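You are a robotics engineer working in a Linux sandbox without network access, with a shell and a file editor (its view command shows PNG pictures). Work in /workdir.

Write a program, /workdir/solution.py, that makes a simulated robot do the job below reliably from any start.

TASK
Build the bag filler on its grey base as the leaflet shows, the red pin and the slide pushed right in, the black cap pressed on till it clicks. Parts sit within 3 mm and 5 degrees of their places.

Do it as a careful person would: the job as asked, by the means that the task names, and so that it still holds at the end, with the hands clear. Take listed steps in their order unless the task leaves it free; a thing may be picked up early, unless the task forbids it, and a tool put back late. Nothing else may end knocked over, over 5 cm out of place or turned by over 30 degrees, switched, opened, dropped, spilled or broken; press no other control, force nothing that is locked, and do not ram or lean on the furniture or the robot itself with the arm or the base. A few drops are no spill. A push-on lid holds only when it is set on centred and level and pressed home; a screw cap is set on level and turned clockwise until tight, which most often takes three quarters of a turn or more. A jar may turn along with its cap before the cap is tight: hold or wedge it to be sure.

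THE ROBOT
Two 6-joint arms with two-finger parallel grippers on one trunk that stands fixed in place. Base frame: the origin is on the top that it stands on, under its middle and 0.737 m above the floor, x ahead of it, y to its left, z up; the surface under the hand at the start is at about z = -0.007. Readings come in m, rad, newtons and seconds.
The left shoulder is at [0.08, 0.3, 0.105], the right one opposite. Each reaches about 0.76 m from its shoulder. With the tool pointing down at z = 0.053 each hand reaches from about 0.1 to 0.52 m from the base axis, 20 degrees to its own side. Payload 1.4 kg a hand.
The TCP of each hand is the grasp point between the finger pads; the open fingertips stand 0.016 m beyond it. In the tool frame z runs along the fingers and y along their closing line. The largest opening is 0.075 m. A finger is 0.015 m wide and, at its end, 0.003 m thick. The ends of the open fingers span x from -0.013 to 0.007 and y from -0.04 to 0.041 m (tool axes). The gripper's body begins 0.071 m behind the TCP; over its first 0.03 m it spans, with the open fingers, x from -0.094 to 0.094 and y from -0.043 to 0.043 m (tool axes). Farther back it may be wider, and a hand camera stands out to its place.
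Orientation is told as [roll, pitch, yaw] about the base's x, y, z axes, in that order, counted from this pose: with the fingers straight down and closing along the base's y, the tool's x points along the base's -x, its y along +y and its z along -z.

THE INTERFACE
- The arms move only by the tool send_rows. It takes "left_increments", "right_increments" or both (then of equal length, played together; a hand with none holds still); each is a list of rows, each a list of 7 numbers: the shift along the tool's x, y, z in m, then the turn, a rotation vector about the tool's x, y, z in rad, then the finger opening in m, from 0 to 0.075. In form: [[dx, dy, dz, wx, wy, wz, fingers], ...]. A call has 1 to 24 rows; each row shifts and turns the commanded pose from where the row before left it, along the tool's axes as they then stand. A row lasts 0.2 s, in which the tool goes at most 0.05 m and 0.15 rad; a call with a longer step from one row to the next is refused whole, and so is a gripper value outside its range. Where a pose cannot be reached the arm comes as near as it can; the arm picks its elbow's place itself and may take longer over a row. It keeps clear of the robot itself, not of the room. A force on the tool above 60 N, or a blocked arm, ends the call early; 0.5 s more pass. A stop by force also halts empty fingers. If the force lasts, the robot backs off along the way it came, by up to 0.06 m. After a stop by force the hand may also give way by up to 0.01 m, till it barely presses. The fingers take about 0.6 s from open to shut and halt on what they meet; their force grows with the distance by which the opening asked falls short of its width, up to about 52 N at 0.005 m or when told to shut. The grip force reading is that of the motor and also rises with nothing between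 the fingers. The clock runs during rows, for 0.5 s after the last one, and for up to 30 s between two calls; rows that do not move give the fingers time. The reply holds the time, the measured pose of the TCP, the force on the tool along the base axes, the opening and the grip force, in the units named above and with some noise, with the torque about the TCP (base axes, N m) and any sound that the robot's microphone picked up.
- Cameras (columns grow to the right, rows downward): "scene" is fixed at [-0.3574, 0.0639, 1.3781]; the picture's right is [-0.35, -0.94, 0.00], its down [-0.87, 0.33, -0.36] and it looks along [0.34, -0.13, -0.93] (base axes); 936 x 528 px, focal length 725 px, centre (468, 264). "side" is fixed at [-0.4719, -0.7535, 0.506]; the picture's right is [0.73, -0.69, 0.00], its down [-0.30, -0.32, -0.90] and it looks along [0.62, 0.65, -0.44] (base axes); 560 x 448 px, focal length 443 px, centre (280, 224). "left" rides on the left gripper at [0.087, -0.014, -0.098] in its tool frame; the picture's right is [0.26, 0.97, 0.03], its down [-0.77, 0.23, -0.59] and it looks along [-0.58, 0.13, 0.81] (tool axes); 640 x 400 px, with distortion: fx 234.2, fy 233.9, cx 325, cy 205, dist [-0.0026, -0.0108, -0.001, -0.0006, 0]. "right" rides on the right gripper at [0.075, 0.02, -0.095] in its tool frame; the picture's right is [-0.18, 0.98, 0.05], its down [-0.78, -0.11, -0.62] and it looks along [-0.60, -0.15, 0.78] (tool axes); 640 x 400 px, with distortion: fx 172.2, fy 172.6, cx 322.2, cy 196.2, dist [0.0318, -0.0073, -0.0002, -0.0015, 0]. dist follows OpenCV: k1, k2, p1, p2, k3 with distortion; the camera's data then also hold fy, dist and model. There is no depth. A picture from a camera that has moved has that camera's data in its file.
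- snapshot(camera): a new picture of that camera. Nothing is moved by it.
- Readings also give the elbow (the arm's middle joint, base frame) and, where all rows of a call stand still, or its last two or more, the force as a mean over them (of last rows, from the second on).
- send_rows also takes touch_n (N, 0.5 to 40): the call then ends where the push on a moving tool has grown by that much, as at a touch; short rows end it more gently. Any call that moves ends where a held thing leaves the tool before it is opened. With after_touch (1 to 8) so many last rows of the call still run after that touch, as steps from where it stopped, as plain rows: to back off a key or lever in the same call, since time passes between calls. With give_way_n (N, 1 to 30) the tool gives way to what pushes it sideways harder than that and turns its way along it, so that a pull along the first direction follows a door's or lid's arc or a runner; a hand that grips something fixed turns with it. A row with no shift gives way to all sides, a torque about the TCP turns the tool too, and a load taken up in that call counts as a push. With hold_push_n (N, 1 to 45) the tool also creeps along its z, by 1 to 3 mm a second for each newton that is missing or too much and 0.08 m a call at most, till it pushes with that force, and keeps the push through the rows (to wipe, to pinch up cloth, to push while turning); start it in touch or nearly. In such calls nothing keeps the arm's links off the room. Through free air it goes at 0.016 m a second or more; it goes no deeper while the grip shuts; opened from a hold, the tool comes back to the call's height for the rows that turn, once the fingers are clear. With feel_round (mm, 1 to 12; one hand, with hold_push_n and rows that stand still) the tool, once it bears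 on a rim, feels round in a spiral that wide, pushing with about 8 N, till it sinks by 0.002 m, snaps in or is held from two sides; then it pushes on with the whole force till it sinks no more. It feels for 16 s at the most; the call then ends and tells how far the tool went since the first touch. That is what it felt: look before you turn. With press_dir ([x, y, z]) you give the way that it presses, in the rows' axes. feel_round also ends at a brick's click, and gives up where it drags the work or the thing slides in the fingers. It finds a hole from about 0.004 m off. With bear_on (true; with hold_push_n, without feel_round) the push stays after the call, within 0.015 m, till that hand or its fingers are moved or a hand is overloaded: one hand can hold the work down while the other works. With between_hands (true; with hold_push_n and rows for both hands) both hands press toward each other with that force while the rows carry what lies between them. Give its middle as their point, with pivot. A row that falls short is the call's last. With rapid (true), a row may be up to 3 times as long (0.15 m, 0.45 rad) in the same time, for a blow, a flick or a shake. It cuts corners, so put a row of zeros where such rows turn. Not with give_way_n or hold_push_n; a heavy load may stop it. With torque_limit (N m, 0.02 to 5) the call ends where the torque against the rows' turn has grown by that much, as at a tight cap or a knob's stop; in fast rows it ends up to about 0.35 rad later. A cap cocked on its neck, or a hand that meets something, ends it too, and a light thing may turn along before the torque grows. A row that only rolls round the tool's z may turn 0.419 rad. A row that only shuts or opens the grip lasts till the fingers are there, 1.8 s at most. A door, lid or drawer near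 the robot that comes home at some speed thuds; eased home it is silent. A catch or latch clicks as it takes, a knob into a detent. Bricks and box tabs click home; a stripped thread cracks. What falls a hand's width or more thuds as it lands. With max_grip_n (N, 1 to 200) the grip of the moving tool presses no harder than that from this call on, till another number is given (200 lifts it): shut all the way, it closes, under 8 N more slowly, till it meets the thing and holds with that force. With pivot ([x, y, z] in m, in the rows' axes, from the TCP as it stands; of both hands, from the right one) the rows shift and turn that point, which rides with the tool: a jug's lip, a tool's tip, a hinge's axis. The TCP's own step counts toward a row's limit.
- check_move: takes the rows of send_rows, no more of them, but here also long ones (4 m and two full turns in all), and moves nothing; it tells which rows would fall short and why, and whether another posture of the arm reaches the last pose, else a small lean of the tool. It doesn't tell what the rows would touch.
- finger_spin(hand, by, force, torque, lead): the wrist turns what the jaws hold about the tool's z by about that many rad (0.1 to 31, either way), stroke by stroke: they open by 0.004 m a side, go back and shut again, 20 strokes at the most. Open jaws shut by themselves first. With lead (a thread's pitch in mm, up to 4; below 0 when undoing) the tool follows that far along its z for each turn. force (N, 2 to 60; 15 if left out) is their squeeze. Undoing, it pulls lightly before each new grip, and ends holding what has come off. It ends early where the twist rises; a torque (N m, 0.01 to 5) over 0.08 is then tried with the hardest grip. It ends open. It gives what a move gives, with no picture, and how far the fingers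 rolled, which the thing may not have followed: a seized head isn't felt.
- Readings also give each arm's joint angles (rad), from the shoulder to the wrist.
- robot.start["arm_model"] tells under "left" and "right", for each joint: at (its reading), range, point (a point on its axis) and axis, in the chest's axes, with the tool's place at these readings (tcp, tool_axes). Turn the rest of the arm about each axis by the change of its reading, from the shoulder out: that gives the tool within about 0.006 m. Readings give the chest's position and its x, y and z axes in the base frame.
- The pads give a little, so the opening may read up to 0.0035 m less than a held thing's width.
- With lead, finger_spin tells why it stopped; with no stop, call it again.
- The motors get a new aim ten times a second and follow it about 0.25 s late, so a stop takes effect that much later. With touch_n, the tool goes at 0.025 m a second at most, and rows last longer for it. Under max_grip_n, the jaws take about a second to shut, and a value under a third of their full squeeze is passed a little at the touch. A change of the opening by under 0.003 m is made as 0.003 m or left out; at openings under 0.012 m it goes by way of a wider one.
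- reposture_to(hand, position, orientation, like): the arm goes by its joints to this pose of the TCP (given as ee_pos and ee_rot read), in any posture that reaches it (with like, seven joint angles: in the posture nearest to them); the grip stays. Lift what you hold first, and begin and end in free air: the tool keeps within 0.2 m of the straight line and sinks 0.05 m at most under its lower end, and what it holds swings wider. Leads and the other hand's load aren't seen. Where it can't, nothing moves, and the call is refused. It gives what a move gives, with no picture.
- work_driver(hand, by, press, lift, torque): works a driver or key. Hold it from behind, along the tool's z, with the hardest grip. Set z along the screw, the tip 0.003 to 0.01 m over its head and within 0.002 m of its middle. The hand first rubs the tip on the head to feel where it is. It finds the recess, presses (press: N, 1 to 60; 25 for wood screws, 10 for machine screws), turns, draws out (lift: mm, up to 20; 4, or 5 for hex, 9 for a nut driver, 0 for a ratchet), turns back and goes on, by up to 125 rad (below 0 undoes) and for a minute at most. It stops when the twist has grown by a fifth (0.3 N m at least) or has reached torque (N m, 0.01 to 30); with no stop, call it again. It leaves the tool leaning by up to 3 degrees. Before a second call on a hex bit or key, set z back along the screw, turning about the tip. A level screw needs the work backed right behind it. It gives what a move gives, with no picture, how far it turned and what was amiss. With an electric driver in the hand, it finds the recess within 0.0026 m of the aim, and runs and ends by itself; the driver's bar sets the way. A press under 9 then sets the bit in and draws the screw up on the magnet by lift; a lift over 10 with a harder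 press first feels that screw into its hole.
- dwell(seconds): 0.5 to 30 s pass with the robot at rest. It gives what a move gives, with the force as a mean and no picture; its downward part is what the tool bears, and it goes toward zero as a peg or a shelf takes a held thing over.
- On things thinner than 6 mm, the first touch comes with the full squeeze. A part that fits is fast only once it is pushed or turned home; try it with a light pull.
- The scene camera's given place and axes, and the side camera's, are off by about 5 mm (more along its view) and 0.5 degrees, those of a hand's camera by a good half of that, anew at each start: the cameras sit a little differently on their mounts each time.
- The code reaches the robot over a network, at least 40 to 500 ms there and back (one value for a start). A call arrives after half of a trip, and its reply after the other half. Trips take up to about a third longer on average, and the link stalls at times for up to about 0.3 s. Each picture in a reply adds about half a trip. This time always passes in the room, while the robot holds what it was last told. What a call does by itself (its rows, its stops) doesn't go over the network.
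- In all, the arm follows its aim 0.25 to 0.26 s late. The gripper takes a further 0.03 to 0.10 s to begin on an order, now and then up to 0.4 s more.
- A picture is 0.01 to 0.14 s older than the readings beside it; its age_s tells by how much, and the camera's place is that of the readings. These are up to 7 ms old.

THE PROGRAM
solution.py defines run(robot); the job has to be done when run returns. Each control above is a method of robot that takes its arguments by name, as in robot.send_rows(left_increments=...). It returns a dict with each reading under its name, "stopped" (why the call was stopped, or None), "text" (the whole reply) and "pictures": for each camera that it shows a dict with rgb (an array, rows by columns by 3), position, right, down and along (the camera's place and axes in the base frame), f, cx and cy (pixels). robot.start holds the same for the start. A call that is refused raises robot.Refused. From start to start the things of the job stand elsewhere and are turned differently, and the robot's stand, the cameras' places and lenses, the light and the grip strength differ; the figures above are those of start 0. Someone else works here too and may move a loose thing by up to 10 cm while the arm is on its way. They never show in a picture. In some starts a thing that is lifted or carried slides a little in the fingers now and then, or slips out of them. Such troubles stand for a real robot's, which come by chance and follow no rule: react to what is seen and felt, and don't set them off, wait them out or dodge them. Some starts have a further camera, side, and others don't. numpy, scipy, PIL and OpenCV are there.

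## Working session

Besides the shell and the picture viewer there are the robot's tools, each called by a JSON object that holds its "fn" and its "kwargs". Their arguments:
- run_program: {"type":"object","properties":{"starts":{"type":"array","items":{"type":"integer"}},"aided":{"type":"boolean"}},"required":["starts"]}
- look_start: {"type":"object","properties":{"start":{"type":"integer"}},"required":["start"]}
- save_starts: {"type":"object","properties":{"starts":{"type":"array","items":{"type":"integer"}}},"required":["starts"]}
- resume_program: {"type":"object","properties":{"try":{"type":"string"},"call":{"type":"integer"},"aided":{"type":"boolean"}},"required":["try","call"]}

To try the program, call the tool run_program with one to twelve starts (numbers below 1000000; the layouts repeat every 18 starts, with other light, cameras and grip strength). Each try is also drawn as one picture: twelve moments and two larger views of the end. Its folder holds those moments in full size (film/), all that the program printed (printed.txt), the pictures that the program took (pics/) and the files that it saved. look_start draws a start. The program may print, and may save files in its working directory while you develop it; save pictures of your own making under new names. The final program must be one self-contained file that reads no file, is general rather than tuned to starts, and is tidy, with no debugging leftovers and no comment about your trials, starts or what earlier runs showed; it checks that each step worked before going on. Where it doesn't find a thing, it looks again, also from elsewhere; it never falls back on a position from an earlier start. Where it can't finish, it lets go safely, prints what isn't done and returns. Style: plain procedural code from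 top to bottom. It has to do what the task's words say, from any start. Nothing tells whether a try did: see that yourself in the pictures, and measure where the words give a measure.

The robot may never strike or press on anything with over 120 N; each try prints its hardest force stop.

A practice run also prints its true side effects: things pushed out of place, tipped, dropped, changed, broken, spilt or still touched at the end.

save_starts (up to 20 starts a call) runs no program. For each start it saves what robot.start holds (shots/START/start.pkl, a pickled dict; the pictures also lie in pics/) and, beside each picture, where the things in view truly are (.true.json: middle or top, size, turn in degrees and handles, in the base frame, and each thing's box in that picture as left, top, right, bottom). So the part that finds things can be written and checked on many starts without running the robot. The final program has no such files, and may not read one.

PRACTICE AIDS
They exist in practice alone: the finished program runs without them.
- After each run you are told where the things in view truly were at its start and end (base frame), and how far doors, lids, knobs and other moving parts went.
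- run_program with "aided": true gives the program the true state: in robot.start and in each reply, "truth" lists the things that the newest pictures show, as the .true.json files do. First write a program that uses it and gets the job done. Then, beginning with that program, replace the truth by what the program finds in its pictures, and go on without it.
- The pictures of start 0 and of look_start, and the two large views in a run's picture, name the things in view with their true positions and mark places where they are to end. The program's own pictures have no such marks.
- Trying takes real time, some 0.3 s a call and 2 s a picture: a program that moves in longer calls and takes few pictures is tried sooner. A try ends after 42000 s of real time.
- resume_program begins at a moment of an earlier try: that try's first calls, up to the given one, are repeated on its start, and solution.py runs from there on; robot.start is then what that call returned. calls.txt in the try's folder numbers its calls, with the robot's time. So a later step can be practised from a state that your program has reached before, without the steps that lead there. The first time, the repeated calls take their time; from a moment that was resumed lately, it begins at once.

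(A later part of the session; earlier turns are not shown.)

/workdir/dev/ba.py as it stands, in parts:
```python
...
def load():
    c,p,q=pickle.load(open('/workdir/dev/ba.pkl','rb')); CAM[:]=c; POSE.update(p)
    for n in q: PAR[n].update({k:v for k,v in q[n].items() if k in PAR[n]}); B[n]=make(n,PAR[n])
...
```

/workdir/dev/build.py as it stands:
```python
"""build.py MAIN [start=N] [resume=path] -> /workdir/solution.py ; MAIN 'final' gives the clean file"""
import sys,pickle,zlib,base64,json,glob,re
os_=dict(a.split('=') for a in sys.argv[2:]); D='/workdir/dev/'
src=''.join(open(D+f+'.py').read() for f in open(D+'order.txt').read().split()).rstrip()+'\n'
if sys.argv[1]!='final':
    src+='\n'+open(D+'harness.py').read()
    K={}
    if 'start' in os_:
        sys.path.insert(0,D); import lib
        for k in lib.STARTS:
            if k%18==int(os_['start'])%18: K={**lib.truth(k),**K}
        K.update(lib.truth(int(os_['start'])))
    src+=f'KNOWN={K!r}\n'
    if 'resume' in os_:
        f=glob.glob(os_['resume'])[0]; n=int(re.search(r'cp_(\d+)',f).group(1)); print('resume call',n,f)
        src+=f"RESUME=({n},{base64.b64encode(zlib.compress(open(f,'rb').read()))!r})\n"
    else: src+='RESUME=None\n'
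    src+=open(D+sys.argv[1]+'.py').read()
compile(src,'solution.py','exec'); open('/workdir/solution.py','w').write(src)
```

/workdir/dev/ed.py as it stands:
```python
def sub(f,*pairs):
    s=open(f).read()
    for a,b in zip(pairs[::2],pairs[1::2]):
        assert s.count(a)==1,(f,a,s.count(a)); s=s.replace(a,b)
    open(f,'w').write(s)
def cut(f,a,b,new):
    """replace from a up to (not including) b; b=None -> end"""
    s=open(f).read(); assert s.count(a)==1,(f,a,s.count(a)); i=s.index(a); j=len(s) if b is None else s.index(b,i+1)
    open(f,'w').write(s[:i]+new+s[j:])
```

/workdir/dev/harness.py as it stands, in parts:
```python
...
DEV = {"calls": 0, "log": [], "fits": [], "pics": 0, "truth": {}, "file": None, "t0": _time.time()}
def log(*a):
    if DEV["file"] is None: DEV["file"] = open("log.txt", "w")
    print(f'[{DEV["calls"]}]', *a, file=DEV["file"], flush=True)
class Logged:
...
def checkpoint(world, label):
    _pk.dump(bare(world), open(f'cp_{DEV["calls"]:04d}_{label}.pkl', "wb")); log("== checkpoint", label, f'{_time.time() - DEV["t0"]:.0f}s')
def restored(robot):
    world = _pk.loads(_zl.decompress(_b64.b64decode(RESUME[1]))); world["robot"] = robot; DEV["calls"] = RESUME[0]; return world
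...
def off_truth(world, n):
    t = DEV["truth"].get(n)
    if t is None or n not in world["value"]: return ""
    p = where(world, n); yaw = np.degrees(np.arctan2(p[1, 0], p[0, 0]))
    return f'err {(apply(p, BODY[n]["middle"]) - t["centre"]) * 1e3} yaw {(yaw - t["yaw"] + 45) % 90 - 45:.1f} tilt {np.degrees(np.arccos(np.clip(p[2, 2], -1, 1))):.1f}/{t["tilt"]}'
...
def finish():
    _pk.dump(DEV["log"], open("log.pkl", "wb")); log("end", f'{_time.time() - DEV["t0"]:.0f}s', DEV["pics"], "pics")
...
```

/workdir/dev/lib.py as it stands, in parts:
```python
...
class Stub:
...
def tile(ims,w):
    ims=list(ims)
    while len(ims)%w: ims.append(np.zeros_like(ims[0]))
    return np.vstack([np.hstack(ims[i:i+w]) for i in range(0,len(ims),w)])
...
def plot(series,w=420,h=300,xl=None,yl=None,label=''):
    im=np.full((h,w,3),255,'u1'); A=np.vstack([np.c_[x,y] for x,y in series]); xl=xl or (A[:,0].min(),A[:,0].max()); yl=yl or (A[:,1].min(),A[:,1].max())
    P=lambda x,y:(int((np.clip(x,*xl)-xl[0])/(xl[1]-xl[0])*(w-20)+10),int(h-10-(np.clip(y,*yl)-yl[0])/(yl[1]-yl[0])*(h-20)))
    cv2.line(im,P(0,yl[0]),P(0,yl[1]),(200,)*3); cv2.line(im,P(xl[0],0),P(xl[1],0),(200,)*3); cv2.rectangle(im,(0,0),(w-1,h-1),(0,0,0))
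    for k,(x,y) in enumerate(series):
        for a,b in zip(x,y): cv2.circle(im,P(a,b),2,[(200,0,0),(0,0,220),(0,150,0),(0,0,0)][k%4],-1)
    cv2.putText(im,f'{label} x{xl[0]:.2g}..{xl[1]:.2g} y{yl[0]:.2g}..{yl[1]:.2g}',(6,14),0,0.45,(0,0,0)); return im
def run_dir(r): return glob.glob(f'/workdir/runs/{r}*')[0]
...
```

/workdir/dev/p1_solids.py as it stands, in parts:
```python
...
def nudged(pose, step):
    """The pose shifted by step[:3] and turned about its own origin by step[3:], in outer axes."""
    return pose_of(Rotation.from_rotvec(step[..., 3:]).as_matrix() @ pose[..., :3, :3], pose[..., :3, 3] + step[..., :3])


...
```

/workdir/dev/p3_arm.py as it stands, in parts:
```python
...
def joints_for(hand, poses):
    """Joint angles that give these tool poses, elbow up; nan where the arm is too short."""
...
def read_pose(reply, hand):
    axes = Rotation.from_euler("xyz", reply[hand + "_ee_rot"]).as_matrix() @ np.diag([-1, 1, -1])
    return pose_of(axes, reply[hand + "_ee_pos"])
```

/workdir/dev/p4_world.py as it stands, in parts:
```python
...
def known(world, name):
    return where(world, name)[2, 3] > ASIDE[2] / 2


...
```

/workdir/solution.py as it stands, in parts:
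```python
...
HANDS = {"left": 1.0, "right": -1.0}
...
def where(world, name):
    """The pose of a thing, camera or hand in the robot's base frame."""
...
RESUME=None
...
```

```bash
cd /workdir/dev; cat > m6.py <<'E'
_run, _build_in, _survey, _new_world, _find, _locate, _find_hole = run, build_in, survey, new_world, find, locate, find_hole
def build_in(world, name):
    if name in world["built"]: return True
    checkpoint(world, name)
    if name == DEV.get("until"): raise SystemExit
    return _build_in(world, name)
def survey(world):
    if RESUME: return []
    r = _survey(world); log("survey", r, [np.degrees(world["value"][h + " error"]) for h in HANDS], world["value"]["table"][2, 3] * 1e3); return r
def new_world(robot):
    DEV["world"] = restored(robot) if RESUME else _new_world(robot); return DEV["world"]
def find(world, name, *a, **k):
    m = DEV.get("mute"); DEV["mute"] = 1; t = _time.time(); q = _find(world, name, *a, **k); DEV["mute"] = m
    log(" find", name, f"{q:.2f} {_time.time() - t:.0f}s", where(world, name)[:3, 3] * 1e3); return q
def locate(world, name, *a):
    r = _locate(world, name, *a)
    if not r: log(" locate FAILED", name)
    return r
def find_hole(world):
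    r = _find_hole(world); log(" hole", r); return r
def run(robot):
    try:
        _run(Logged(robot))
    except BaseException:
        import traceback; log(traceback.format_exc()); print("CRASH")
    checkpoint(DEV["world"], "end"); finish()
E
python3 - <<'E'
from ed import *
sub('harness.py','if t is None or n not in world["value"]: return ""','if t is None or not known(world, n): return ""')
E
python3 build.py m6; wc ../solution.py
```

```text
  2130  15129 116194 ../solution.py
```

{"fn": "run_program", "kwargs": {"starts": [3], "aided": true}}

```text
start 3: the program ran to its end; ended at 1207 s after 661 calls; force stops 0; side effects: none; picture: runs/018_start3/film.png
truly, at the start (base frame, m): filler base middle [0.336, 0.051, 0.026], turned -99.0 degrees; spill dish middle [0.475, 0.08, 0.006], turned 85.0 degrees; filler column middle [0.385, 0.192, 0.08], turned -10.0 degrees; red locking pin middle [0.343, 0.396, 0.02], turned -99.0 degrees; filler head middle [0.404, 0.304, 0.036], turned -107.0 degrees; bag spout middle [0.215, -0.066, 0.023], turned -173.0 degrees; portion slide middle [0.31, -0.226, 0.017], turned 154.0 degrees; slide cover middle [0.109, 0.057, 0.007], turned -90.0 degrees; cracker hopper middle [0.543, -0.255, 0.038], turned 113.0 degrees; hopper lid middle [0.452, -0.117, 0.01], turned -101.0 degrees; column cap middle [0.261, 0.393, 0.003], turned -97.0 degrees; filler parts board middle [0.43, 0.312, 0.011], turned -99.0 degrees; insulating bar middle [0.288, -0.4, 0.002], turned 5.0 degrees; black arm grip middle [0.443, -0.461, 0.004], turned -127.0 degrees; jaw cover middle [0.192, -0.468, 0.001], turned -21.0 degrees; brass terminal nut middle [0.243, -0.569, 0.002], turned -61.0 degrees
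truly, at the end (base frame, m): filler base middle [0.336, 0.053, 0.026], turned -99.0 degrees; spill dish middle [0.291, 0.041, 0.018], turned -99.0 degrees; filler column middle [0.38, 0.101, 0.092], turned 81.0 degrees; red locking pin middle [0.374, 0.103, 0.029], turned -103.0 degrees; filler head middle [0.344, 0.06, 0.124], turned -99.0 degrees; bag spout middle [0.292, 0.041, 0.092], turned -123.0 degrees; portion slide middle [0.372, 0.025, 0.145], turned -100.0 degrees; slide cover middle [0.366, 0.025, 0.157], turned -99.0 degrees; cracker hopper middle [0.366, 0.025, 0.194], turned 142.0 degrees; hopper lid middle [0.366, 0.023, 0.243], turned -82.0 degrees; column cap middle [0.379, 0.1, 0.175], turned -150.0 degrees; insulating bar middle [0.288, -0.4, 0.002], turned 5.0 degrees; jaw cover middle [0.192, -0.468, 0.001], turned -21.0 degrees; brass terminal nut middle [0.169, -0.547, 0.002], turned -81.0 degrees; filler parts board middle [0.43, 0.312, 0.011], turned -99.0 degrees; black arm grip middle [0.443, -0.461, 0.004], turned -127.0 degrees
the bag filler is built
```

View /workdir/runs/018_start3/film.png

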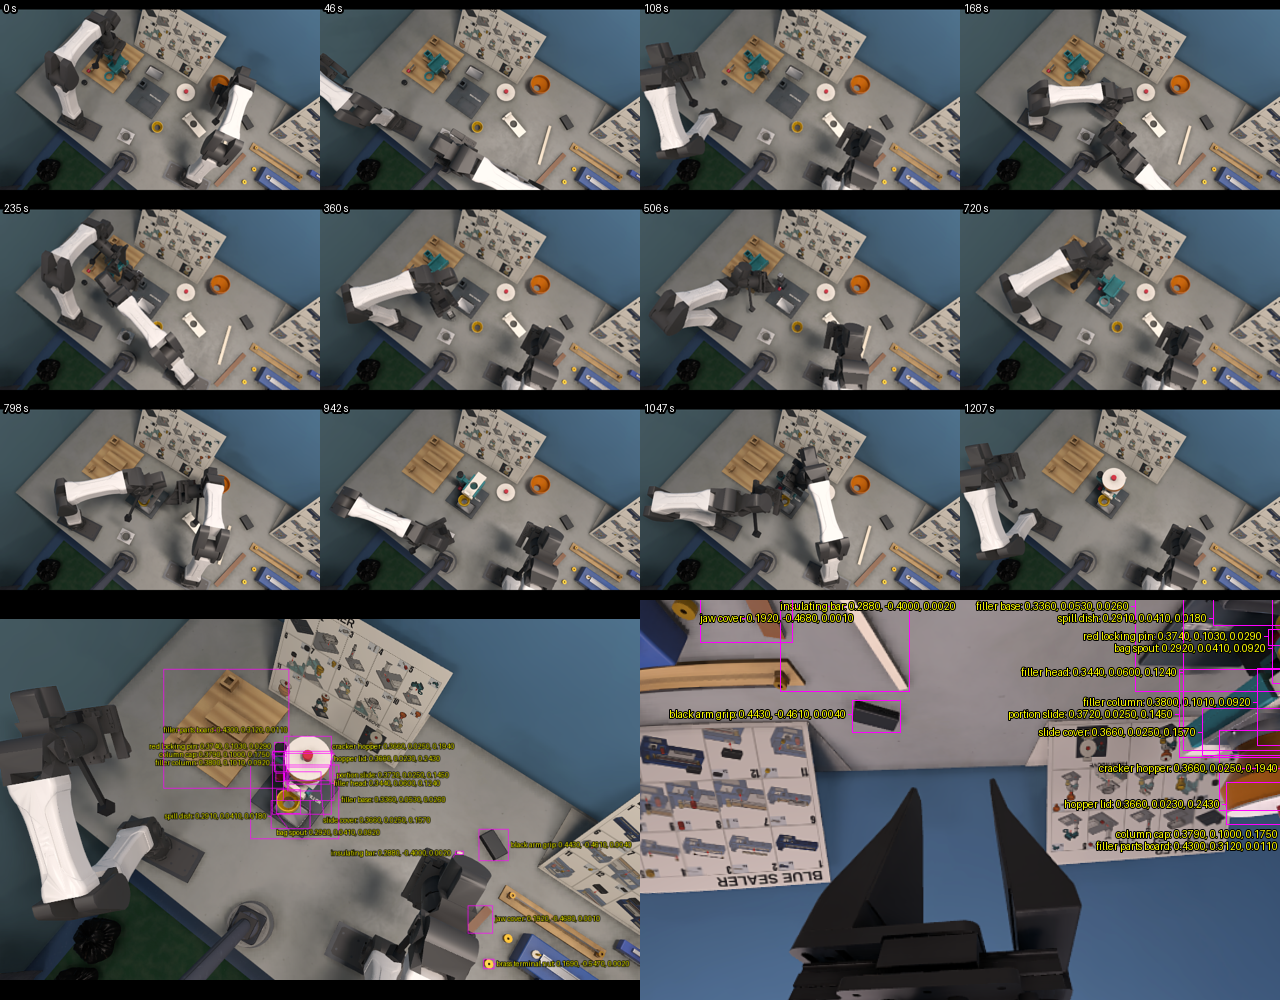

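```bash
cd /workdir/runs/018*; wc log.txt; grep -v " see " log.txt | cut -c1-190
```

```text
  345  5488 28907 log.txt
[18]  find hopper 1.24 1s [545.5 -249.8 -7.8]
[18]  find spout 1.50 1s [216.5 -62.5 -7.2]
[18]  find head 1.15 2s [450.1 343.6 -5.4]
[18]  find lid 1.27 1s [454.4 -117.0 -7.0]
[18]  find board 1.33 4s [436.3 308.6 -8.7]
[18]  find leaflet 2.18 2s [662.9 42.6 -8.7]
[28]  find base 1.09 5s [342.4 48.9 -6.7]
[28]  find slide 1.33 6s [316.8 -224.1 -6.5]
[28]  find cover 1.11 7s [113.1 56.6 -6.4]
[28]  find dish 1.26 3s [480.7 76.3 -6.5]
[28]  find column 1.01 2s [391.4 191.0 -6.5]
[28]  find cap 1.13 2s [267.9 394.6 -6.5]
[28]  find pin 0.90 1s [325.3 400.2 17.4]
[40] survey [] [array([-0.5, 0.4, -0.3, -0.6, 1.0, -0.3]), array([0.2, 0.1, -0.1, 0.2, -2.0, -0.4])] -5.473639975228878
[40] == checkpoint dish 101s
[43] dish ('left', 'cost', np.float64(1.1719982894032368), 'spots', 0, array([-0.0, -0.0, 23.0]), array([0.0, 0.0, -1.0]), array([0.0, -1.0, 0.0]))
[69]  hover [1.8 1.4 10.7 2.9 -2.7 0.1]
[70]  touch [4.8 2.7 4.2 3.7 -3.6 -0.1]
[71]  drag  [2.4 -1.8 3.2 2.7 -3.3 -0.2]
[72]  erect [1.7 -3.3 0.6 -0.6 -0.2 -0.2]
[73]  push  [2.6 -2.0 0.4 0.1 -0.8 -0.0] [1.7, -1.1, 2.7]
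[74]  relax [2.7 -2.2 0.4 -0.1 -0.8 -0.0]
[79] let go True [-1.1 -0.8 0.3 -0.4 -0.5 -0.0] 0.4543694807116599
[79] let go True [-1.1 -0.8 0.3 -0.4 -0.5 -0.0] 0.4543694807116599
[79] == checkpoint column 164s
[86]  hole True
[86] column ('right', 'cost', np.float64(2.3558597585619037), 'spots', 0, array([118.6, -0.0, 65.9]), array([-0.0, 0.9, -0.4]), array([-1.0, -0.0, 0.0]))
[119]  hover [-1.8 1.7 53.5 4.0 4.4 -0.2]
[120]  touch [-9.0 6.5 51.9 4.9 5.6 0.1]
[121]  drag  [-0.6 1.3 50.7 4.3 4.1 0.4]
[122]  erect [3.3 0.8 47.7 -1.1 -1.1 -0.1]
[123]  push  [2.3 0.6 36.8 -0.6 -1.2 0.1] [-0.1, 3.8, -0.9]
[124]  push  [2.8 1.5 10.0 -0.2 -0.3 -0.3] [-1.5, 4.2, 1.6]
[125]  push  [3.2 0.7 2.2 -0.3 -0.4 -0.4] [-0.3, 2.5, 5.0]
[126]  push  [2.6 -1.3 -0.0 -0.8 -0.5 -0.3] [-2.2, 0.2, 7.5]
[127]  relax [2.6 -0.0 5.7 -0.7 -0.3 -0.8]
[140]  unsteady [-6.8 -1.9 60.9 -4.2 5.4 0.2]
[155]  unsteady [-16.5 7.3 66.8 5.3 -0.6 -0.2]
[162]  unsteady [-15.1 2.6 68.6 0.3 2.5 0.5]
[173]  unsteady [-7.8 4.5 61.5 4.7 5.3 0.0]
[177] set down
[194]  hole True
[194] column ('left', 'cost', np.float64(0.8218928925462341), 'spots', 0, array([69.9, 0.0, 119.9]), array([-0.0, 0.5, -0.8]), array([-1.0, -0.0, 0.0]))
[221]  hover [4.2 3.2 53.5 4.2 -4.5 -0.3]
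[222]  touch [4.5 9.0 50.4 5.6 -4.6 0.5]
[223]  drag  [-1.4 0.2 46.4 4.2 -3.8 0.4]
[224]  erect [-1.4 -0.5 43.5 -0.6 0.5 0.2]
[225]  push  [-0.6 0.1 14.5 -0.1 0.3 0.1] [1.4, -1.7, -1.8]
[226]  push  [-1.4 0.5 1.6 0.1 0.3 0.6] [3.3, -2.3, 3.1]
[227]  push  [-0.9 -0.7 1.3 -0.2 0.4 0.3] [1.7, 0.2, 2.9]
[228]  push  [-0.7 -1.7 0.3 -0.1 0.2 0.4] [0.3, 0.4, 7.1]
[229]  relax [-1.3 -0.2 2.2 0.1 0.2 0.5]
[234] let go True [-0.1 0.1 0.7 0.2 0.0 0.7] 0.35749542098457987
[234] let go True [-0.1 0.1 0.7 0.2 0.0 0.7] 0.35749542098457987
[234] == checkpoint pin 445s
[237] pin ('left', 'cost', np.float64(1.5753125713460383), 'spots', 0, array([4.6, 0.0, 4.1]), array([-0.0, 0.8, 0.6]), array([-1.0, -0.0, -0.0]))
[262]  hover [1.3 -42.6 1.0 0.2 -0.1 -0.3]
[263]  touch [0.0 -35.4 0.5 0.2 -0.1 0.1]
[264]  push  [0.4 -4.8 1.1 0.7 -0.1 0.2] [-0.5, 0.2, 0.3]
[265]  push  [-0.8 -0.3 0.9 0.9 -0.1 0.4] [0.3, -0.8, -1.9]
[266]  relax [-1.0 -0.4 0.8 0.9 -0.1 0.3]
[271] let go True [0.0 -4.3 -1.4 2.7 -0.3 2.0] 2.152949292383131
[271] let go True [0.0 -4.3 -1.4 2.7 -0.3 2.0] 2.152949292383131
[280]  press left 0.7977367517398919 [-0.3 0.5 0.8] [-9.0 1.4 -2.0 -0.1 -0.0 -0.2]
[281]     0 [-2.0 1.1 -1.2 0.1 0.2 0.3] [1.1, -2.9, 0.1]
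[282]     2.0 [-1.6 1.1 -1.6 0.1 0.3 0.2] [-1.0, -0.7, -1.2]
[286] pressed [-0.1 -0.4 -1.0 0.2 0.0 0.2] 0.3571444548486188
[286] == checkpoint head 551s
[289] head ('left', 'cost', np.float64(2.607245953149408), 'spots', 0, array([32.9, 0.0, 60.6]), array([-0.0, 0.5, -0.8]), array([-1.0, -0.0, 0.0]))
[319]  hover [0.8 1.2 55.8 -4.2 4.3 -0.0]
[320]  touch [3.6 3.9 53.3 -2.9 3.5 0.2]
[321]  drag  [-3.1 -3.1 49.5 -4.6 4.6 0.4]
[322]  erect [0.0 -1.2 43.3 -0.3 -0.1 0.1]
[323]  push  [2.3 0.2 13.0 -0.1 0.1 -0.1] [4.9, -1.8, -5.7]
[324]  push  [2.6 0.3 2.2 -0.0 -0.2 -0.1] [4.7, -2.2, -2.4]
[325]  push  [2.7 -0.9 1.6 -0.4 -0.3 -0.1] [1.5, -2.8, -2.3]
[326]  push  [2.7 -1.5 1.0 -0.5 -0.4 -0.0] [2.9, -1.6, 1.7]
[327]  relax [2.5 -0.6 2.3 -0.5 -0.4 -0.0]
[332] let go True [-0.3 0.1 0.4 -0.4 0.7 -0.1] 0.19064252803006013
[332] let go True [-0.3 0.1 0.4 -0.4 0.7 -0.1] 0.19064252803006013
[332] == checkpoint cap 642s
[335] cap ('left', 'cost', np.float64(1.7268146289065505), 'spots', 0, array([4.9, 0.0, 19.0]), array([0.4, 0.0, -0.9]), array([0.0, 1.0, 0.0]))
[360]  hover [1.7 3.5 14.7 -4.1 4.3 0.2]
[361]  touch [3.6 2.4 10.0 -3.4 3.9 0.2]
[362]  drag  [-0.4 -1.7 6.7 -4.6 4.7 0.2]
[363]  erect [-0.9 -1.1 4.2 1.1 0.0 0.3]
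[364]  push  [0.2 -0.3 4.0 1.0 0.0 0.2] [3.1, -1.0, 6.2]
[365]  push  [-0.0 -0.6 3.6 1.2 -0.3 0.1] [1.5, -0.8, 5.9]
[366]  push  [0.3 -1.0 3.4 1.1 -0.2 0.5] [0.3, 1.7, 4.7]
[367]  push  [0.5 -1.3 2.4 0.8 -0.3 0.3] [1.8, 1.2, 11.8]
[368]  relax [0.1 -0.7 3.8 1.1 -0.3 0.5]
[373] let go True [0.1 0.9 2.7 -1.4 -0.3 0.6] 1.3547680497742165
[373] let go True [0.1 0.9 2.7 -1.4 -0.3 0.6] 1.3547680497742165
[384]  press left 6.959069320804814 [0.4 -0.0 0.9] [3.1 -1.2 7.5 -0.2 0.0 0.3]
[385]     0 [-0.0 -0.5 3.4 0.1 -0.9 -0.0] [1.0, -0.6, 1.1]
[386]     8.0 [-0.8 -0.5 2.0 0.2 -0.5 -0.1] [1.0, -0.5, 8.4]
[387]     16.0 [-1.6 0.0 0.7 0.4 0.0 -0.2] [0.3, 1.1, 15.8]
[388]     24.0 [-3.5 1.5 -5.8 1.0 1.1 -0.0] [-0.6, 0.0, 20.9]
[389]     send_rows {} heard: snap
[389]     32.0 [-3.6 1.5 -7.8 1.5 1.6 -0.2] [3.5, -1.0, 28.9]
[393] pressed [1.1 1.0 1.1 0.1 0.5 0.0] 0.5445865304264502
[393] == checkpoint spout 763s
[396] spout ('left', 'cost', np.float64(1.2566373282897287), 'spots', 0, array([12.7, -0.0, 52.2]), array([-0.3, -0.0, -1.0]), array([0.0, -1.0, 0.0]))
[422]  hover [1.4 1.4 39.0 2.1 -1.9 0.0]
[423]  touch [1.8 -0.2 30.2 2.2 -2.2 -0.0]
[424]  drag  [0.2 -1.4 26.7 2.0 -2.1 -0.4]
[425]  erect [-0.4 -2.1 21.8 -0.3 0.0 0.0]
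[426]  push  [0.3 -1.1 1.4 0.3 -0.3 -0.3] [3.4, -2.1, 2.5]
[427]  push  [0.3 -1.3 1.0 0.3 -0.2 -0.1] [3.8, -2.9, 4.7]
[428]  relax [-0.1 -0.9 1.0 0.3 -0.3 -0.0]
[433] let go True [-1.4 0.1 0.5 0.5 0.9 0.1] 0.3956887427729434
[433] let go True [-1.4 0.1 0.5 0.5 0.9 0.1] 0.3956887427729434
[433] == checkpoint slide 845s
[436] slide ('right', 'cost', np.float64(1.8614535494599234), 'spots', 0, array([13.4, -51.0, 38.1]), array([-0.4, -0.0, -0.9]), array([0.0, -1.0, 0.0]))
[463]  unsteady [-5.2 -2.3 30.8 0.7 5.0 0.1]
[472]  hover [0.7 -5.5 27.6 0.2 -3.7 0.1]
[473]  touch [1.7 -4.2 13.1 -0.4 -4.0 0.3]
[474]  drag  [1.1 -5.5 7.0 -0.9 -4.3 -0.1]
[475]  erect [-0.2 -4.6 1.2 -0.3 0.4 0.1]
[476]  push  [0.8 -4.6 1.0 -0.2 0.3 -0.1] [0.0, 0.8, -0.2]
[477]  push  [0.6 -4.8 0.3 -0.2 0.4 -0.1] [0.1, 1.1, 3.2]
[478]  relax [0.3 -5.0 0.8 -0.0 0.5 -0.2]
[483] let go True [-0.0 -6.5 0.4 0.4 0.8 -0.2] 2.550131109523993
[483] let go True [-0.0 -6.5 0.4 0.4 0.8 -0.2] 2.550131109523993
[492]  press left 0.443781343538466 [0.1 0.1 1.0] [-10.6 1.8 -1.7 0.3 0.1 -0.3]
[493]     0 [-1.7 0.9 3.0 -1.0 -0.1 0.5] [2.4, -2.5, -0.3]
[494]     3.0 [0.3 1.8 4.8 -1.4 -0.4 0.7] [-0.2, -2.2, -1.3]
[498] pressed [0.3 -1.2 0.6 0.3 0.7 -0.9] 0.5017047260521096
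[498] == checkpoint cover 978s
[501] cover ('left', 'cost', np.float64(1.791297655185197), 'spots', 0, array([7.1, 0.0, 24.0]), array([-0.3, -0.3, -0.9]), array([0.8, -0.6, 0.0]))
[511] cover ('left', 'cost', np.float64(1.8087754078954972), 'spots', 0, array([7.1, 0.0, 24.0]), array([-0.3, -0.3, -0.9]), array([0.8, -0.6, 0.0]))
[520] cover ('right', 'cost', np.float64(1.9834743553848717), 'spots', 0, array([9.3, 0.0, 22.8]), array([0.5, 0.1, -0.8]), array([-0.2, 1.0, 0.0]))
[548]  unsteady [1.6 0.0 17.6 -0.0 0.0 0.1]
[562]  hover [0.4 0.9 15.9 0.2 0.1 -0.0]
[563]  touch [0.1 0.7 4.4 -0.3 -0.1 0.1]
[564]  push  [-0.3 1.4 1.9 0.2 0.7 0.0] [3.1, 2.1, 3.9]
[565]  push  [0.1 1.5 1.6 0.2 0.5 -0.1] [3.3, 1.7, 4.1]
[566]  push  [0.2 1.1 0.8 0.1 0.5 -0.1] [-1.1, -0.4, 4.4]
[567]  relax [-0.7 0.6 1.8 0.1 0.7 -0.1]
[572] let go True [-0.9 0.5 1.3 -0.7 1.0 0.4] 0.6573274952134319
[572] let go True [-0.9 0.5 1.3 -0.7 1.0 0.4] 0.6573274952134319
[572] == checkpoint hopper 1146s
[575] hopper ('right', 'cost', np.float64(1.2729574716204723), 'spots', 0, array([48.9, 46.6, 66.2]), array([-0.0, 0.6, -0.8]), array([-1.0, -0.0, 0.0]))
[604]  hover [-0.0 1.2 20.8 1.9 2.0 -0.1]
[605]  touch [-1.6 1.4 16.0 2.5 2.6 -0.2]
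[606]  drag  [3.1 -2.4 10.8 1.6 1.4 0.3]
[607]  erect [3.3 -3.0 4.8 -0.8 -1.0 0.3]
[608]  push  [0.3 0.2 1.9 0.2 0.3 0.1] [-1.3, -0.7, -0.2]
[609]  push  [2.6 -0.2 1.3 0.2 -0.1 0.0] [0.9, 0.9, 1.2]
[610]  push  [3.6 -0.3 0.3 0.2 -0.5 0.1] [1.6, 0.9, 5.8]
[611]  relax [2.8 -1.2 1.7 0.2 -0.3 0.2]
[616] let go True [2.4 -1.3 1.1 -0.1 -1.0 0.5] 0.6308910981485086
[616] let go True [2.4 -1.3 1.1 -0.1 -1.0 0.5] 0.6308910981485086
[616] == checkpoint lid 1268s
[619] lid ('right', 'cost', np.float64(2.514743439755118), 'spots', 0, array([14.1, 0.0, 24.9]), array([0.6, 0.0, -0.8]), array([0.0, 1.0, 0.0]))
[645]  hover [-0.1 0.1 11.9 1.4 1.3 -0.1]
[646]  touch [-1.4 1.5 0.9 1.4 1.4 0.1]
[647]  drag  [-0.9 -0.5 -0.5 1.3 1.4 0.2]
[648]  erect [-0.3 0.1 -1.3 0.5 0.4 0.1]
[649]  push  [-0.9 1.3 -0.3 0.4 0.3 0.1] [0.5, -0.3, -0.1]
[650]  relax [-1.3 1.2 -0.5 0.4 0.3 0.1]
[655] let go True [0.4 0.8 -0.0 0.8 -0.2 0.1] 0.23843664470932732
[655] let go True [0.4 0.8 -0.0 0.8 -0.2 0.1] 0.23843664470932732
[657] still pin [-0.2 -1.0 -1.1 0.4 0.0 0.4] 0.5031852313330775
[659] still slide [0.1 -1.3 0.5 0.2 0.5 -0.5] 0.544171017208831
[661] == checkpoint end 1386s
[661] end 1386s 162 pics
```

```bash
cd /workdir/runs/018*; ls | grep -v "view_\|cp_"; cat printed.txt | head -5; cat ../../dev/calls.py; awk -F'[][]' '($2>=100 && $2<=140) || ($2>=499 && $2<=548)' log.txt | grep " see " | cut -c1-170; cd ../../dev; python3 calls.py 018 113 140 | cut -c1-200;  python3 calls.py 018 503 512 | cut -c1-200; python3 calls.py 018 541 548 | cut -c1-200
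```

```text
calls.txt
film
film.png
fits.pkl
log.pkl
log.txt
pics
printed.txt
solution.py
the bag filler is built
from lib import *
r_,a,b=sys.argv[1],int(sys.argv[2]),int(sys.argv[3])
np.set_printoptions(formatter={'float':lambda x:f'{x:.1f}'})
for n,name,kw,r in pickle.load(open(run_dir(r_)+'/log.pkl','rb')):
    if a<=n<=b:
        if name=='snapshot': print(n,'snap',kw['camera']); continue
        h='left' if 'left_increments' in kw else 'right'; rows=np.array(kw[h+'_increments'])
        print(n,h[0],len(rows),'jaw %.1f>%.1f'%(rows[-1,6]*1e3,r[h+'_opening']*1e3),np.array(r[h+'_ee_pos'])*1e3,np.degrees(r[h+'_ee_rot']),'F',np.array(r[h+'_wrist_force']),'j',np.degrees(joints_for(h,read_pose(r,h))).round().astype(int),r['stopped'] or '')
[102]  see r102 column 56 57 57 32 moved [-0.4 -1.3 0.0 -0.7 0.5 0.2] err [5.0 -0.7 3.1] yaw -0.3 tilt 1.1/1
[104]  see r104 column 75 75 75 48 moved [3.8 -1.3 0.3 -0.5 -1.8 -0.4] err [4.7 -5.3 2.7] yaw -0.3 tilt 8.2/8
[110]  see r110 base+ 0 0 0 NOT SEEN [0.0 0.0 0.0 0.0 0.0 0.0] err [5.5 -1.2 0.1] yaw -0.6 tilt 0.3/0
[112]  see l112 base+ 69 70 69 moved [0.0 -0.4 0.2 0.0 0.0 -0.0] err [5.5 -1.6 0.4] yaw -0.6 tilt 0.3/0
[112]  see l112,r110 column 67/76 68/77 68/77 55/51 moved [-2.2 1.6 -1.8 0.3 1.0 0.4] err [6.2 -5.5 1.9] yaw -0.0 tilt 1.8/2
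[134]  see r134 base+ 0 0 0 NOT SEEN [0.0 0.0 0.0 0.0 0.0 0.0] err [5.5 -3.7 0.3] yaw -0.6 tilt 0.3/0
[136]  see l136 base+ 71 72 72 moved [-0.1 0.2 -0.0 -0.0 -0.0 0.1] err [5.4 -3.4 0.3] yaw -0.5 tilt 0.3/0
[136]  see l136,r134 column 64/74 65/74 65/74 48/45 moved [6.4 0.2 -1.2 -0.2 -2.4 0.1] err [5.4 -3.6 2.4] yaw -0.2 tilt 3.6/4
[501]  see l501 cover 68 69 moved [0.1 0.0 0.2 -0.0 -0.1 0.0] err [2.2 0.2 -2.2] yaw -0.2 tilt 0.1/0
[505]  see l505 cover 49 52 moved [-0.1 -0.0 0.1 -0.1 -0.1 -0.2] err [2.1 0.2 -2.1] yaw -0.4 tilt 0.2/0
[507]  see l507 cover 47 44 NOT SEEN [0.0 0.0 0.0 0.0 0.0 0.0] err [2.1 0.2 -2.1] yaw -0.4 tilt 0.2/0
[511]  see l511 cover 66 71 moved [0.1 -0.2 0.2 -0.0 0.1 -0.0] err [2.2 0.1 -1.9] yaw -0.4 tilt 0.2/0
[514]  see l514 cover 52 53 moved [-0.1 0.0 0.1 -0.0 -0.1 -0.1] err [2.1 0.1 -1.8] yaw -0.5 tilt 0.2/0
[516]  see l516 cover 48 47 NOT SEEN [0.0 0.0 0.0 0.0 0.0 0.0] err [2.1 0.1 -1.8] yaw -0.5 tilt 0.2/0
[520]  see l520 cover 66 67 moved [0.0 -0.0 0.1 0.0 0.0 0.0] err [2.2 0.1 -1.8] yaw -0.4 tilt 0.2/0
[524]  see r524 cover 51 49 moved [-0.0 -0.2 0.2 0.0 0.0 -0.1] err [2.1 -0.1 -1.6] yaw -0.5 tilt 0.2/0
[526]  see r526 cover 52 53 moved [-0.0 -0.1 0.1 -0.0 0.0 -0.0] err [2.1 -0.1 -1.5] yaw -0.6 tilt 0.2/0
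[533]  see r533 cover 55 54 55 18 moved [0.4 -0.7 -0.6 -3.4 -0.6 -0.2] err [2.1 -0.8 -0.7] yaw -1.1 tilt 3.3/0
[535]  see r535 cover 47 51 46 26 moved [-0.1 0.8 1.5 3.0 -0.5 0.9] err [4.4 -3.3 -0.7] yaw -0.3 tilt 10.9/11
[539]  see r539 base+++++++ 68 68 68 moved [-0.1 -0.1 -0.0 0.0 -0.0 -0.0] err [2.0 -2.4 -1.7] yaw -0.7 tilt 0.6/0
[541]  see l541 base+++++++ 71 71 71 moved [1.0 0.3 -0.2 -0.0 0.0 -0.4] err [3.0 -2.1 -1.9] yaw -1.1 tilt 0.6/0
[541]  see l541,r539 cover 64/58 65/58 64/57 45/13 moved [0.1 1.0 -0.3 0.7 -0.1 -0.1] err [2.6 -2.0 -1.1] yaw -0.5 tilt 1.1/1
113 r 2 jaw 0.0>19.8 [372.9 98.8 192.7] [13.8 -65.4 -22.1] F [1.2 6.3 -0.9] j [ 66  31 -25  51 -61  60] 
114 r 1 jaw 0.0>19.8 [369.4 98.9 198.0] [15.2 -65.8 -23.2] F [2.0 5.2 -0.1] j [ 67  31 -24  51 -62  60] 
115 r 1 jaw 0.0>19.8 [368.6 97.0 196.5] [13.5 -65.8 -21.7] F [0.3 1.0 -2.6] j [ 67  31 -24  51 -62  60] 
116 r 1 jaw 0.0>19.8 [369.0 96.6 196.7] [13.6 -65.8 -21.8] F [0.9 4.9 -1.3] j [ 67  31 -24  51 -62  60] 
117 r 8 jaw 0.0>19.8 [368.5 97.4 199.0] [14.4 -65.9 -22.3] F [0.0 0.8 -1.7] j [ 67  30 -24  51 -62  60] 
118 r 8 jaw 0.0>19.8 [368.3 96.5 197.4] [13.4 -65.8 -21.4] F [1.6 2.8 -1.4] j [ 67  30 -24  51 -62  60] 
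119 r 8 jaw 0.0>19.8 [368.2 95.9 193.2] [12.8 -65.4 -21.2] F [0.6 -1.3 -2.8] j [ 67  31 -24  52 -61  61] 
120 r 10 jaw 0.0>19.8 [371.6 99.8 191.1] [16.2 -66.0 -23.9] F [0.6 4.6 -0.3] j [ 67  30 -22  47 -62  59] 
121 r 8 jaw 0.0>19.8 [367.1 95.5 190.3] [12.2 -65.7 -20.0] F [-0.4 3.8 1.3] j [ 67  30 -22  49 -61  59] 
122 r 12 jaw 0.0>19.8 [380.3 102.0 188.4] [-0.3 -60.7 -9.2] F [0.5 1.8 -1.8] j [ 65  41 -43  67 -57  60] 
123 r 12 jaw 0.0>19.8 [379.0 103.4 177.4] [-0.6 -61.2 -8.8] F [-0.1 3.8 -0.9] j [ 65  40 -39  63 -58  60] 
124 r 12 jaw 0.0>19.8 [378.2 100.7 150.5] [1.4 -61.6 -10.9] F [-1.5 4.2 1.6] j [ 65  37 -28  54 -58  61] 
125 r 12 jaw 0.0>19.8 [377.7 100.5 142.6] [1.2 -61.4 -10.9] F [-0.3 2.5 5.0] j [ 65  37 -26  53 -58  61] 
126 r 12 jaw 0.0>19.8 [377.0 101.4 140.5] [1.0 -60.9 -10.6] F [-2.2 0.2 7.5] j [ 65  37 -26  54 -57  61] 
127 r 7 jaw 0.0>19.8 [377.9 101.1 146.2] [1.2 -61.1 -11.3] F [-1.7 -1.7 -1.0] j [ 65  38 -28  56 -58  62] 
128 r 9 jaw 0.0>19.8 [379.5 110.1 215.0] [6.2 -60.0 -14.4] F [-1.5 -6.1 -6.1] j [ 65  44 -55  73 -56  61] 
129 r 4 jaw 0.0>19.8 [379.5 104.8 211.2] [2.4 -61.4 -12.4] F [-0.8 -6.0 -5.9] j [ 65  45 -55  75 -58  62] 
130 r 1 jaw 0.0>19.8 [380.4 107.5 210.8] [5.8 -62.2 -15.0] F [2.8 8.7 1.6] j [ 65  42 -49  69 -58  61] 
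131 r 2 jaw 0.0>19.8 [380.0 110.2 212.7] [7.1 -62.6 -15.9] F [0.8 -0.3 -2.2] j [ 66  42 -49  68 -59  61] 
132 r 2 jaw 0.0>19.8 [379.2 107.8 217.0] [6.5 -62.5 -14.9] F [-1.1 -4.4 -4.4] j [ 66  41 -49  68 -58  60] 
133 r 2 jaw 0.0>19.8 [379.0 109.0 213.7] [6.6 -62.4 -15.0] F [2.4 7.7 0.8] j [ 66  41 -48  68 -58  60] 
134 snap right
135 l 5 jaw 75.0>75.0 [390.8 225.6 126.7] [13.3 -46.8 -108.8] F [1.3 -1.4 -0.9] j [  4  13   5  77 -48 109] 
136 snap left
137 r 3 jaw 0.0>19.8 [381.1 100.4 203.5] [11.6 -55.2 -19.0] F [1.5 4.9 -0.5] j [ 63  37 -42  66 -50  62] 
138 r 1 jaw 0.0>19.8 [383.0 97.4 201.2] [11.0 -54.6 -18.5] F [-0.6 -2.6 -5.0] j [ 62  37 -42  66 -49  61] 
139 r 1 jaw 0.0>19.8 [382.6 96.3 201.9] [10.7 -54.6 -18.3] F [0.3 0.1 -3.0] j [ 62  37 -42  66 -49  62] 
140 r 1 jaw 0.0>19.8 [382.8 96.2 203.2] [10.8 -54.6 -18.4] F [-0.9 -3.1 -3.5] j [ 62  37 -42  66 -49  61] 
503 l 8 jaw 69.2>68.8 [89.9 72.1 73.0] [-3.0 -24.2 -38.2] F [1.3 -1.4 2.4] j [-86 -20  43  48  16 -45] 
504 l 1 jaw 69.2>68.8 [92.2 74.1 61.6] [-0.8 -23.9 -40.4] F [-0.7 0.3 0.1] j [-86 -18  44  46  16 -43] 
505 snap left
506 l 2 jaw 69.2>68.8 [102.6 64.0 42.7] [-1.1 -24.7 -40.2] F [0.5 -0.4 1.5] j [-84 -15  47  39  16 -41] 
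507 snap left
508 l 2 jaw 69.2>68.8 [94.1 72.6 57.1] [-0.4 -23.4 -40.7] F [-0.3 0.7 -1.3] j [-86 -17  44  45  16 -43] 
509 snap scene
510 l 7 jaw 75.0>75.0 [125.0 50.1 91.5] [-2.0 12.9 -40.3] F [-1.8 2.6 -1.4] j [-66  15   8  77  -7 -26] 
511 snap left
512 l 6 jaw 69.2>68.8 [91.4 73.0 73.9] [-2.9 -24.5 -39.4] F [0.7 -2.4 1.8] j [-86 -20  43  48  15 -43] 
541 snap left
542 r 1 jaw 0.0>47.4 [366.0 24.5 180.7] [2.6 -33.8 88.6] F [6.1 3.4 1.8] j [ 41  28 -31  71  26 -43] 
543 r 1 jaw 0.0>47.4 [366.2 24.2 180.3] [2.5 -33.7 88.9] F [1.0 0.0 -0.4] j [ 41  28 -31  71  26 -44] 
544 r 1 jaw 0.0>47.4 [366.8 23.7 181.4] [2.4 -33.8 88.8] F [0.0 0.9 -1.1] j [ 41  28 -31  71  26 -44] 
545 r 1 jaw 0.0>47.4 [366.9 23.3 182.8] [2.2 -34.0 88.8] F [-0.7 -0.2 -2.9] j [ 41  27 -30  71  26 -44] 
546 r 8 jaw 0.0>47.4 [363.8 24.0 193.5] [1.3 -34.7 89.5] F [-3.1 -2.6 -2.3] j [ 41  26 -32  72  26 -43] 
547 r 8 jaw 0.0>47.4 [366.0 23.8 179.5] [2.4 -33.6 88.8] F [-0.5 -1.0 -1.8] j [ 41  27 -30  71  26 -44] 
548 r 8 jaw 0.0>47.4 [366.1 22.3 187.4] [2.0 -34.2 89.1] F [3.3 3.4 2.6] j [ 40  27 -31  72  26 -44] 
```

```bash
cd /workdir/dev; cat >> lib.py <<'E'
def joint_log(r):
    """per send_rows call: n, hand, commanded joints per row, measured joints before and after, reply"""
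    L=pickle.load(open(run_dir(r)+'/log.pkl','rb')); out=[]; aim={}; last={}
    s=int(run_dir(r).split('start')[-1]); 
    if os.path.exists(run_dir(r)+'/start.pkl'): st=pickle.load(open(run_dir(r)+'/start.pkl','rb'))
    else: st={h:read_pose(Stub(s).start,h) for h in HANDS}
    aim=dict(st); last=dict(st)
    for n,name,kw,rep in L:
        if name!='send_rows': continue
        h='left' if 'left_increments' in kw else 'right'; P=[aim[h]]
        for row in kw[h+'_increments']: P.append(P[-1]@nudged(np.eye(4),np.array(row[:6])))
        now=read_pose(rep,h); out.append((n,h,joints_for(h,np.array(P)),joints_for(h,last[h]),joints_for(h,now),rep)); last[h]=now
        aim[h]=now if rep['stopped'] or 'out of reach' in rep['text'] else P[-1]
    return out
E
cat > t.py <<'E'
from lib import *
J=joint_log('018'); ims=[]
for h in HANDS:
    D=[(np.degrees(b-a),np.degrees(C[-1]-b),len(C)==9) for n,hh,C,a,b,rep in J if hh==h]
    M,E,S=map(np.array,zip(*D))
    for j in range(6): ims.append(plot([(np.arcsinh(M[~S,j]*5),E[~S,j]),(np.arcsinh(M[S,j]*5),E[S,j])],300,260,(-6,6),(-2.5,2.5),f'{h[0]}{j}'))
cv2.imwrite('../v/a.png',tile(ims,6))
np.set_printoptions(formatter={'float':lambda x:f'{x:5.2f}'})
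for n,h,C,a,b,rep in J:
    if 537<=n<=562 and h=='right': print(n,len(C)-1,'dcmd',np.degrees(C[-1]-C[0]),'moved',np.degrees(b-a),'lead',np.degrees(C[-1]-b))
E
python3 t.py
```

```text
537 1 dcmd [ 0.59  0.39  1.14 -1.10 -0.67 -0.06] moved [ 0.72  0.32  0.39 -0.44 -0.74  0.02] lead [-0.01  0.29  0.70 -0.49 -0.02 -0.11]
538 1 dcmd [-0.14  0.07  0.65 -0.65  0.07 -0.09] moved [-0.04  0.25  0.44 -0.30  0.04 -0.06] lead [-0.11  0.11  0.90 -0.84  0.01 -0.14]
542 1 dcmd [ 0.06 -0.48  2.41 -1.86 -0.29 -0.38] moved [ 0.08 -0.13  3.40 -2.51 -0.27 -0.20] lead [-0.13 -0.24 -0.09 -0.19 -0.00 -0.33]
543 1 dcmd [-0.08 -0.35 -0.39  0.23  0.03 -0.17] moved [-0.02  0.11 -0.11  0.17 -0.03 -0.27] lead [-0.18 -0.70 -0.37 -0.14  0.05 -0.22]
544 1 dcmd [-0.06 -0.45 -0.02  0.06  0.05  0.11] moved [-0.11 -0.09 -0.09  0.02  0.01  0.02] lead [-0.13 -1.07 -0.29 -0.09  0.08 -0.14]
545 1 dcmd [ 0.05 -0.37 -0.01  0.05  0.04  0.09] moved [-0.06 -0.35  0.28 -0.27  0.01  0.09] lead [-0.02 -1.09 -0.59  0.22  0.11 -0.14]
546 8 dcmd [ 0.11 -0.02 -0.00  0.31  0.02  0.00] moved [ 0.32 -0.78 -1.11  0.84 -0.01  0.14] lead [-0.23 -0.33  0.52 -0.31  0.13 -0.28]
547 8 dcmd [-0.20  0.76  0.62 -0.53  0.01 -0.13] moved [-0.13  0.95  1.51 -0.99 -0.18 -0.15] lead [-0.30 -0.52 -0.37  0.16  0.32 -0.26]
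548 8 dcmd [-0.09 -0.20 -0.60  0.46  0.18  0.04] moved [-0.26 -0.31 -1.23  1.02  0.31 -0.24] lead [-0.13 -0.41  0.26 -0.40  0.18  0.02]
549 2 dcmd [-0.03  1.48 -5.58  4.11  0.01 -0.03] moved [ 0.04  0.38 -4.34  2.97 -0.04  0.04] lead [-0.20  0.69 -0.97  0.74  0.23 -0.05]
550 1 dcmd [ 0.13  0.56  1.73 -0.53 -0.14  0.29] moved [ 0.11  0.53  1.33 -0.12  0.03  0.35] lead [-0.19  0.72 -0.56  0.33  0.07 -0.12]
551 1 dcmd [ 0.00 -0.00 -0.00 -0.45 -0.17 -0.06] moved [-0.08  0.28 -0.06  0.17 -0.04 -0.03] lead [-0.10  0.45 -0.50 -0.29 -0.06 -0.14]
552 1 dcmd [ 0.09 -0.02  0.00 -0.63 -0.13 -0.02] moved [ 0.16  0.08 -0.07 -0.82 -0.05 -0.06] lead [-0.17  0.35 -0.43 -0.10 -0.15 -0.10]
553 1 dcmd [-0.07 -0.09 -0.00  0.21 -0.09  0.04] moved [-0.08  0.00  0.00 -0.02 -0.01  0.04] lead [-0.17  0.26 -0.43  0.13 -0.22 -0.10]
557 1 dcmd [ 0.05 -1.25  4.10 -2.84 -0.27 -0.07] moved [ 0.07 -0.21  3.49 -2.32 -0.23  0.01] lead [-0.19 -0.78  0.18 -0.39 -0.26 -0.18]
558 1 dcmd [-0.04 -1.10  0.18 -0.59 -0.06 -0.05] moved [-0.13 -0.88  0.57 -0.70  0.01 -0.13] lead [-0.10 -1.00 -0.21 -0.27 -0.33 -0.10]
559 1 dcmd [ 0.10 -0.23 -0.24  0.11 -0.08  0.09] moved [ 0.13  0.00 -0.69  0.43 -0.25  0.03] lead [-0.14 -1.24  0.25 -0.59 -0.16 -0.05]
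560 8 dcmd [-0.03 -0.23  0.33 -0.31  0.17  0.07] moved [-0.02 -1.08  1.05 -1.31 -0.29  0.17] lead [-0.14 -0.38 -0.47  0.41  0.30 -0.15]
561 8 dcmd [ 0.00  0.84 -0.31  0.99  0.45 -0.10] moved [ 0.25  0.70 -0.80  1.56  0.57  0.06] lead [-0.39 -0.24  0.02 -0.16  0.19 -0.31]
562 8 dcmd [-0.25  0.15  0.09 -0.57 -0.14 -0.13] moved [-0.35  0.08  0.13 -0.64 -0.18 -0.25] lead [-0.29 -0.16 -0.02 -0.09  0.23 -0.19]
```

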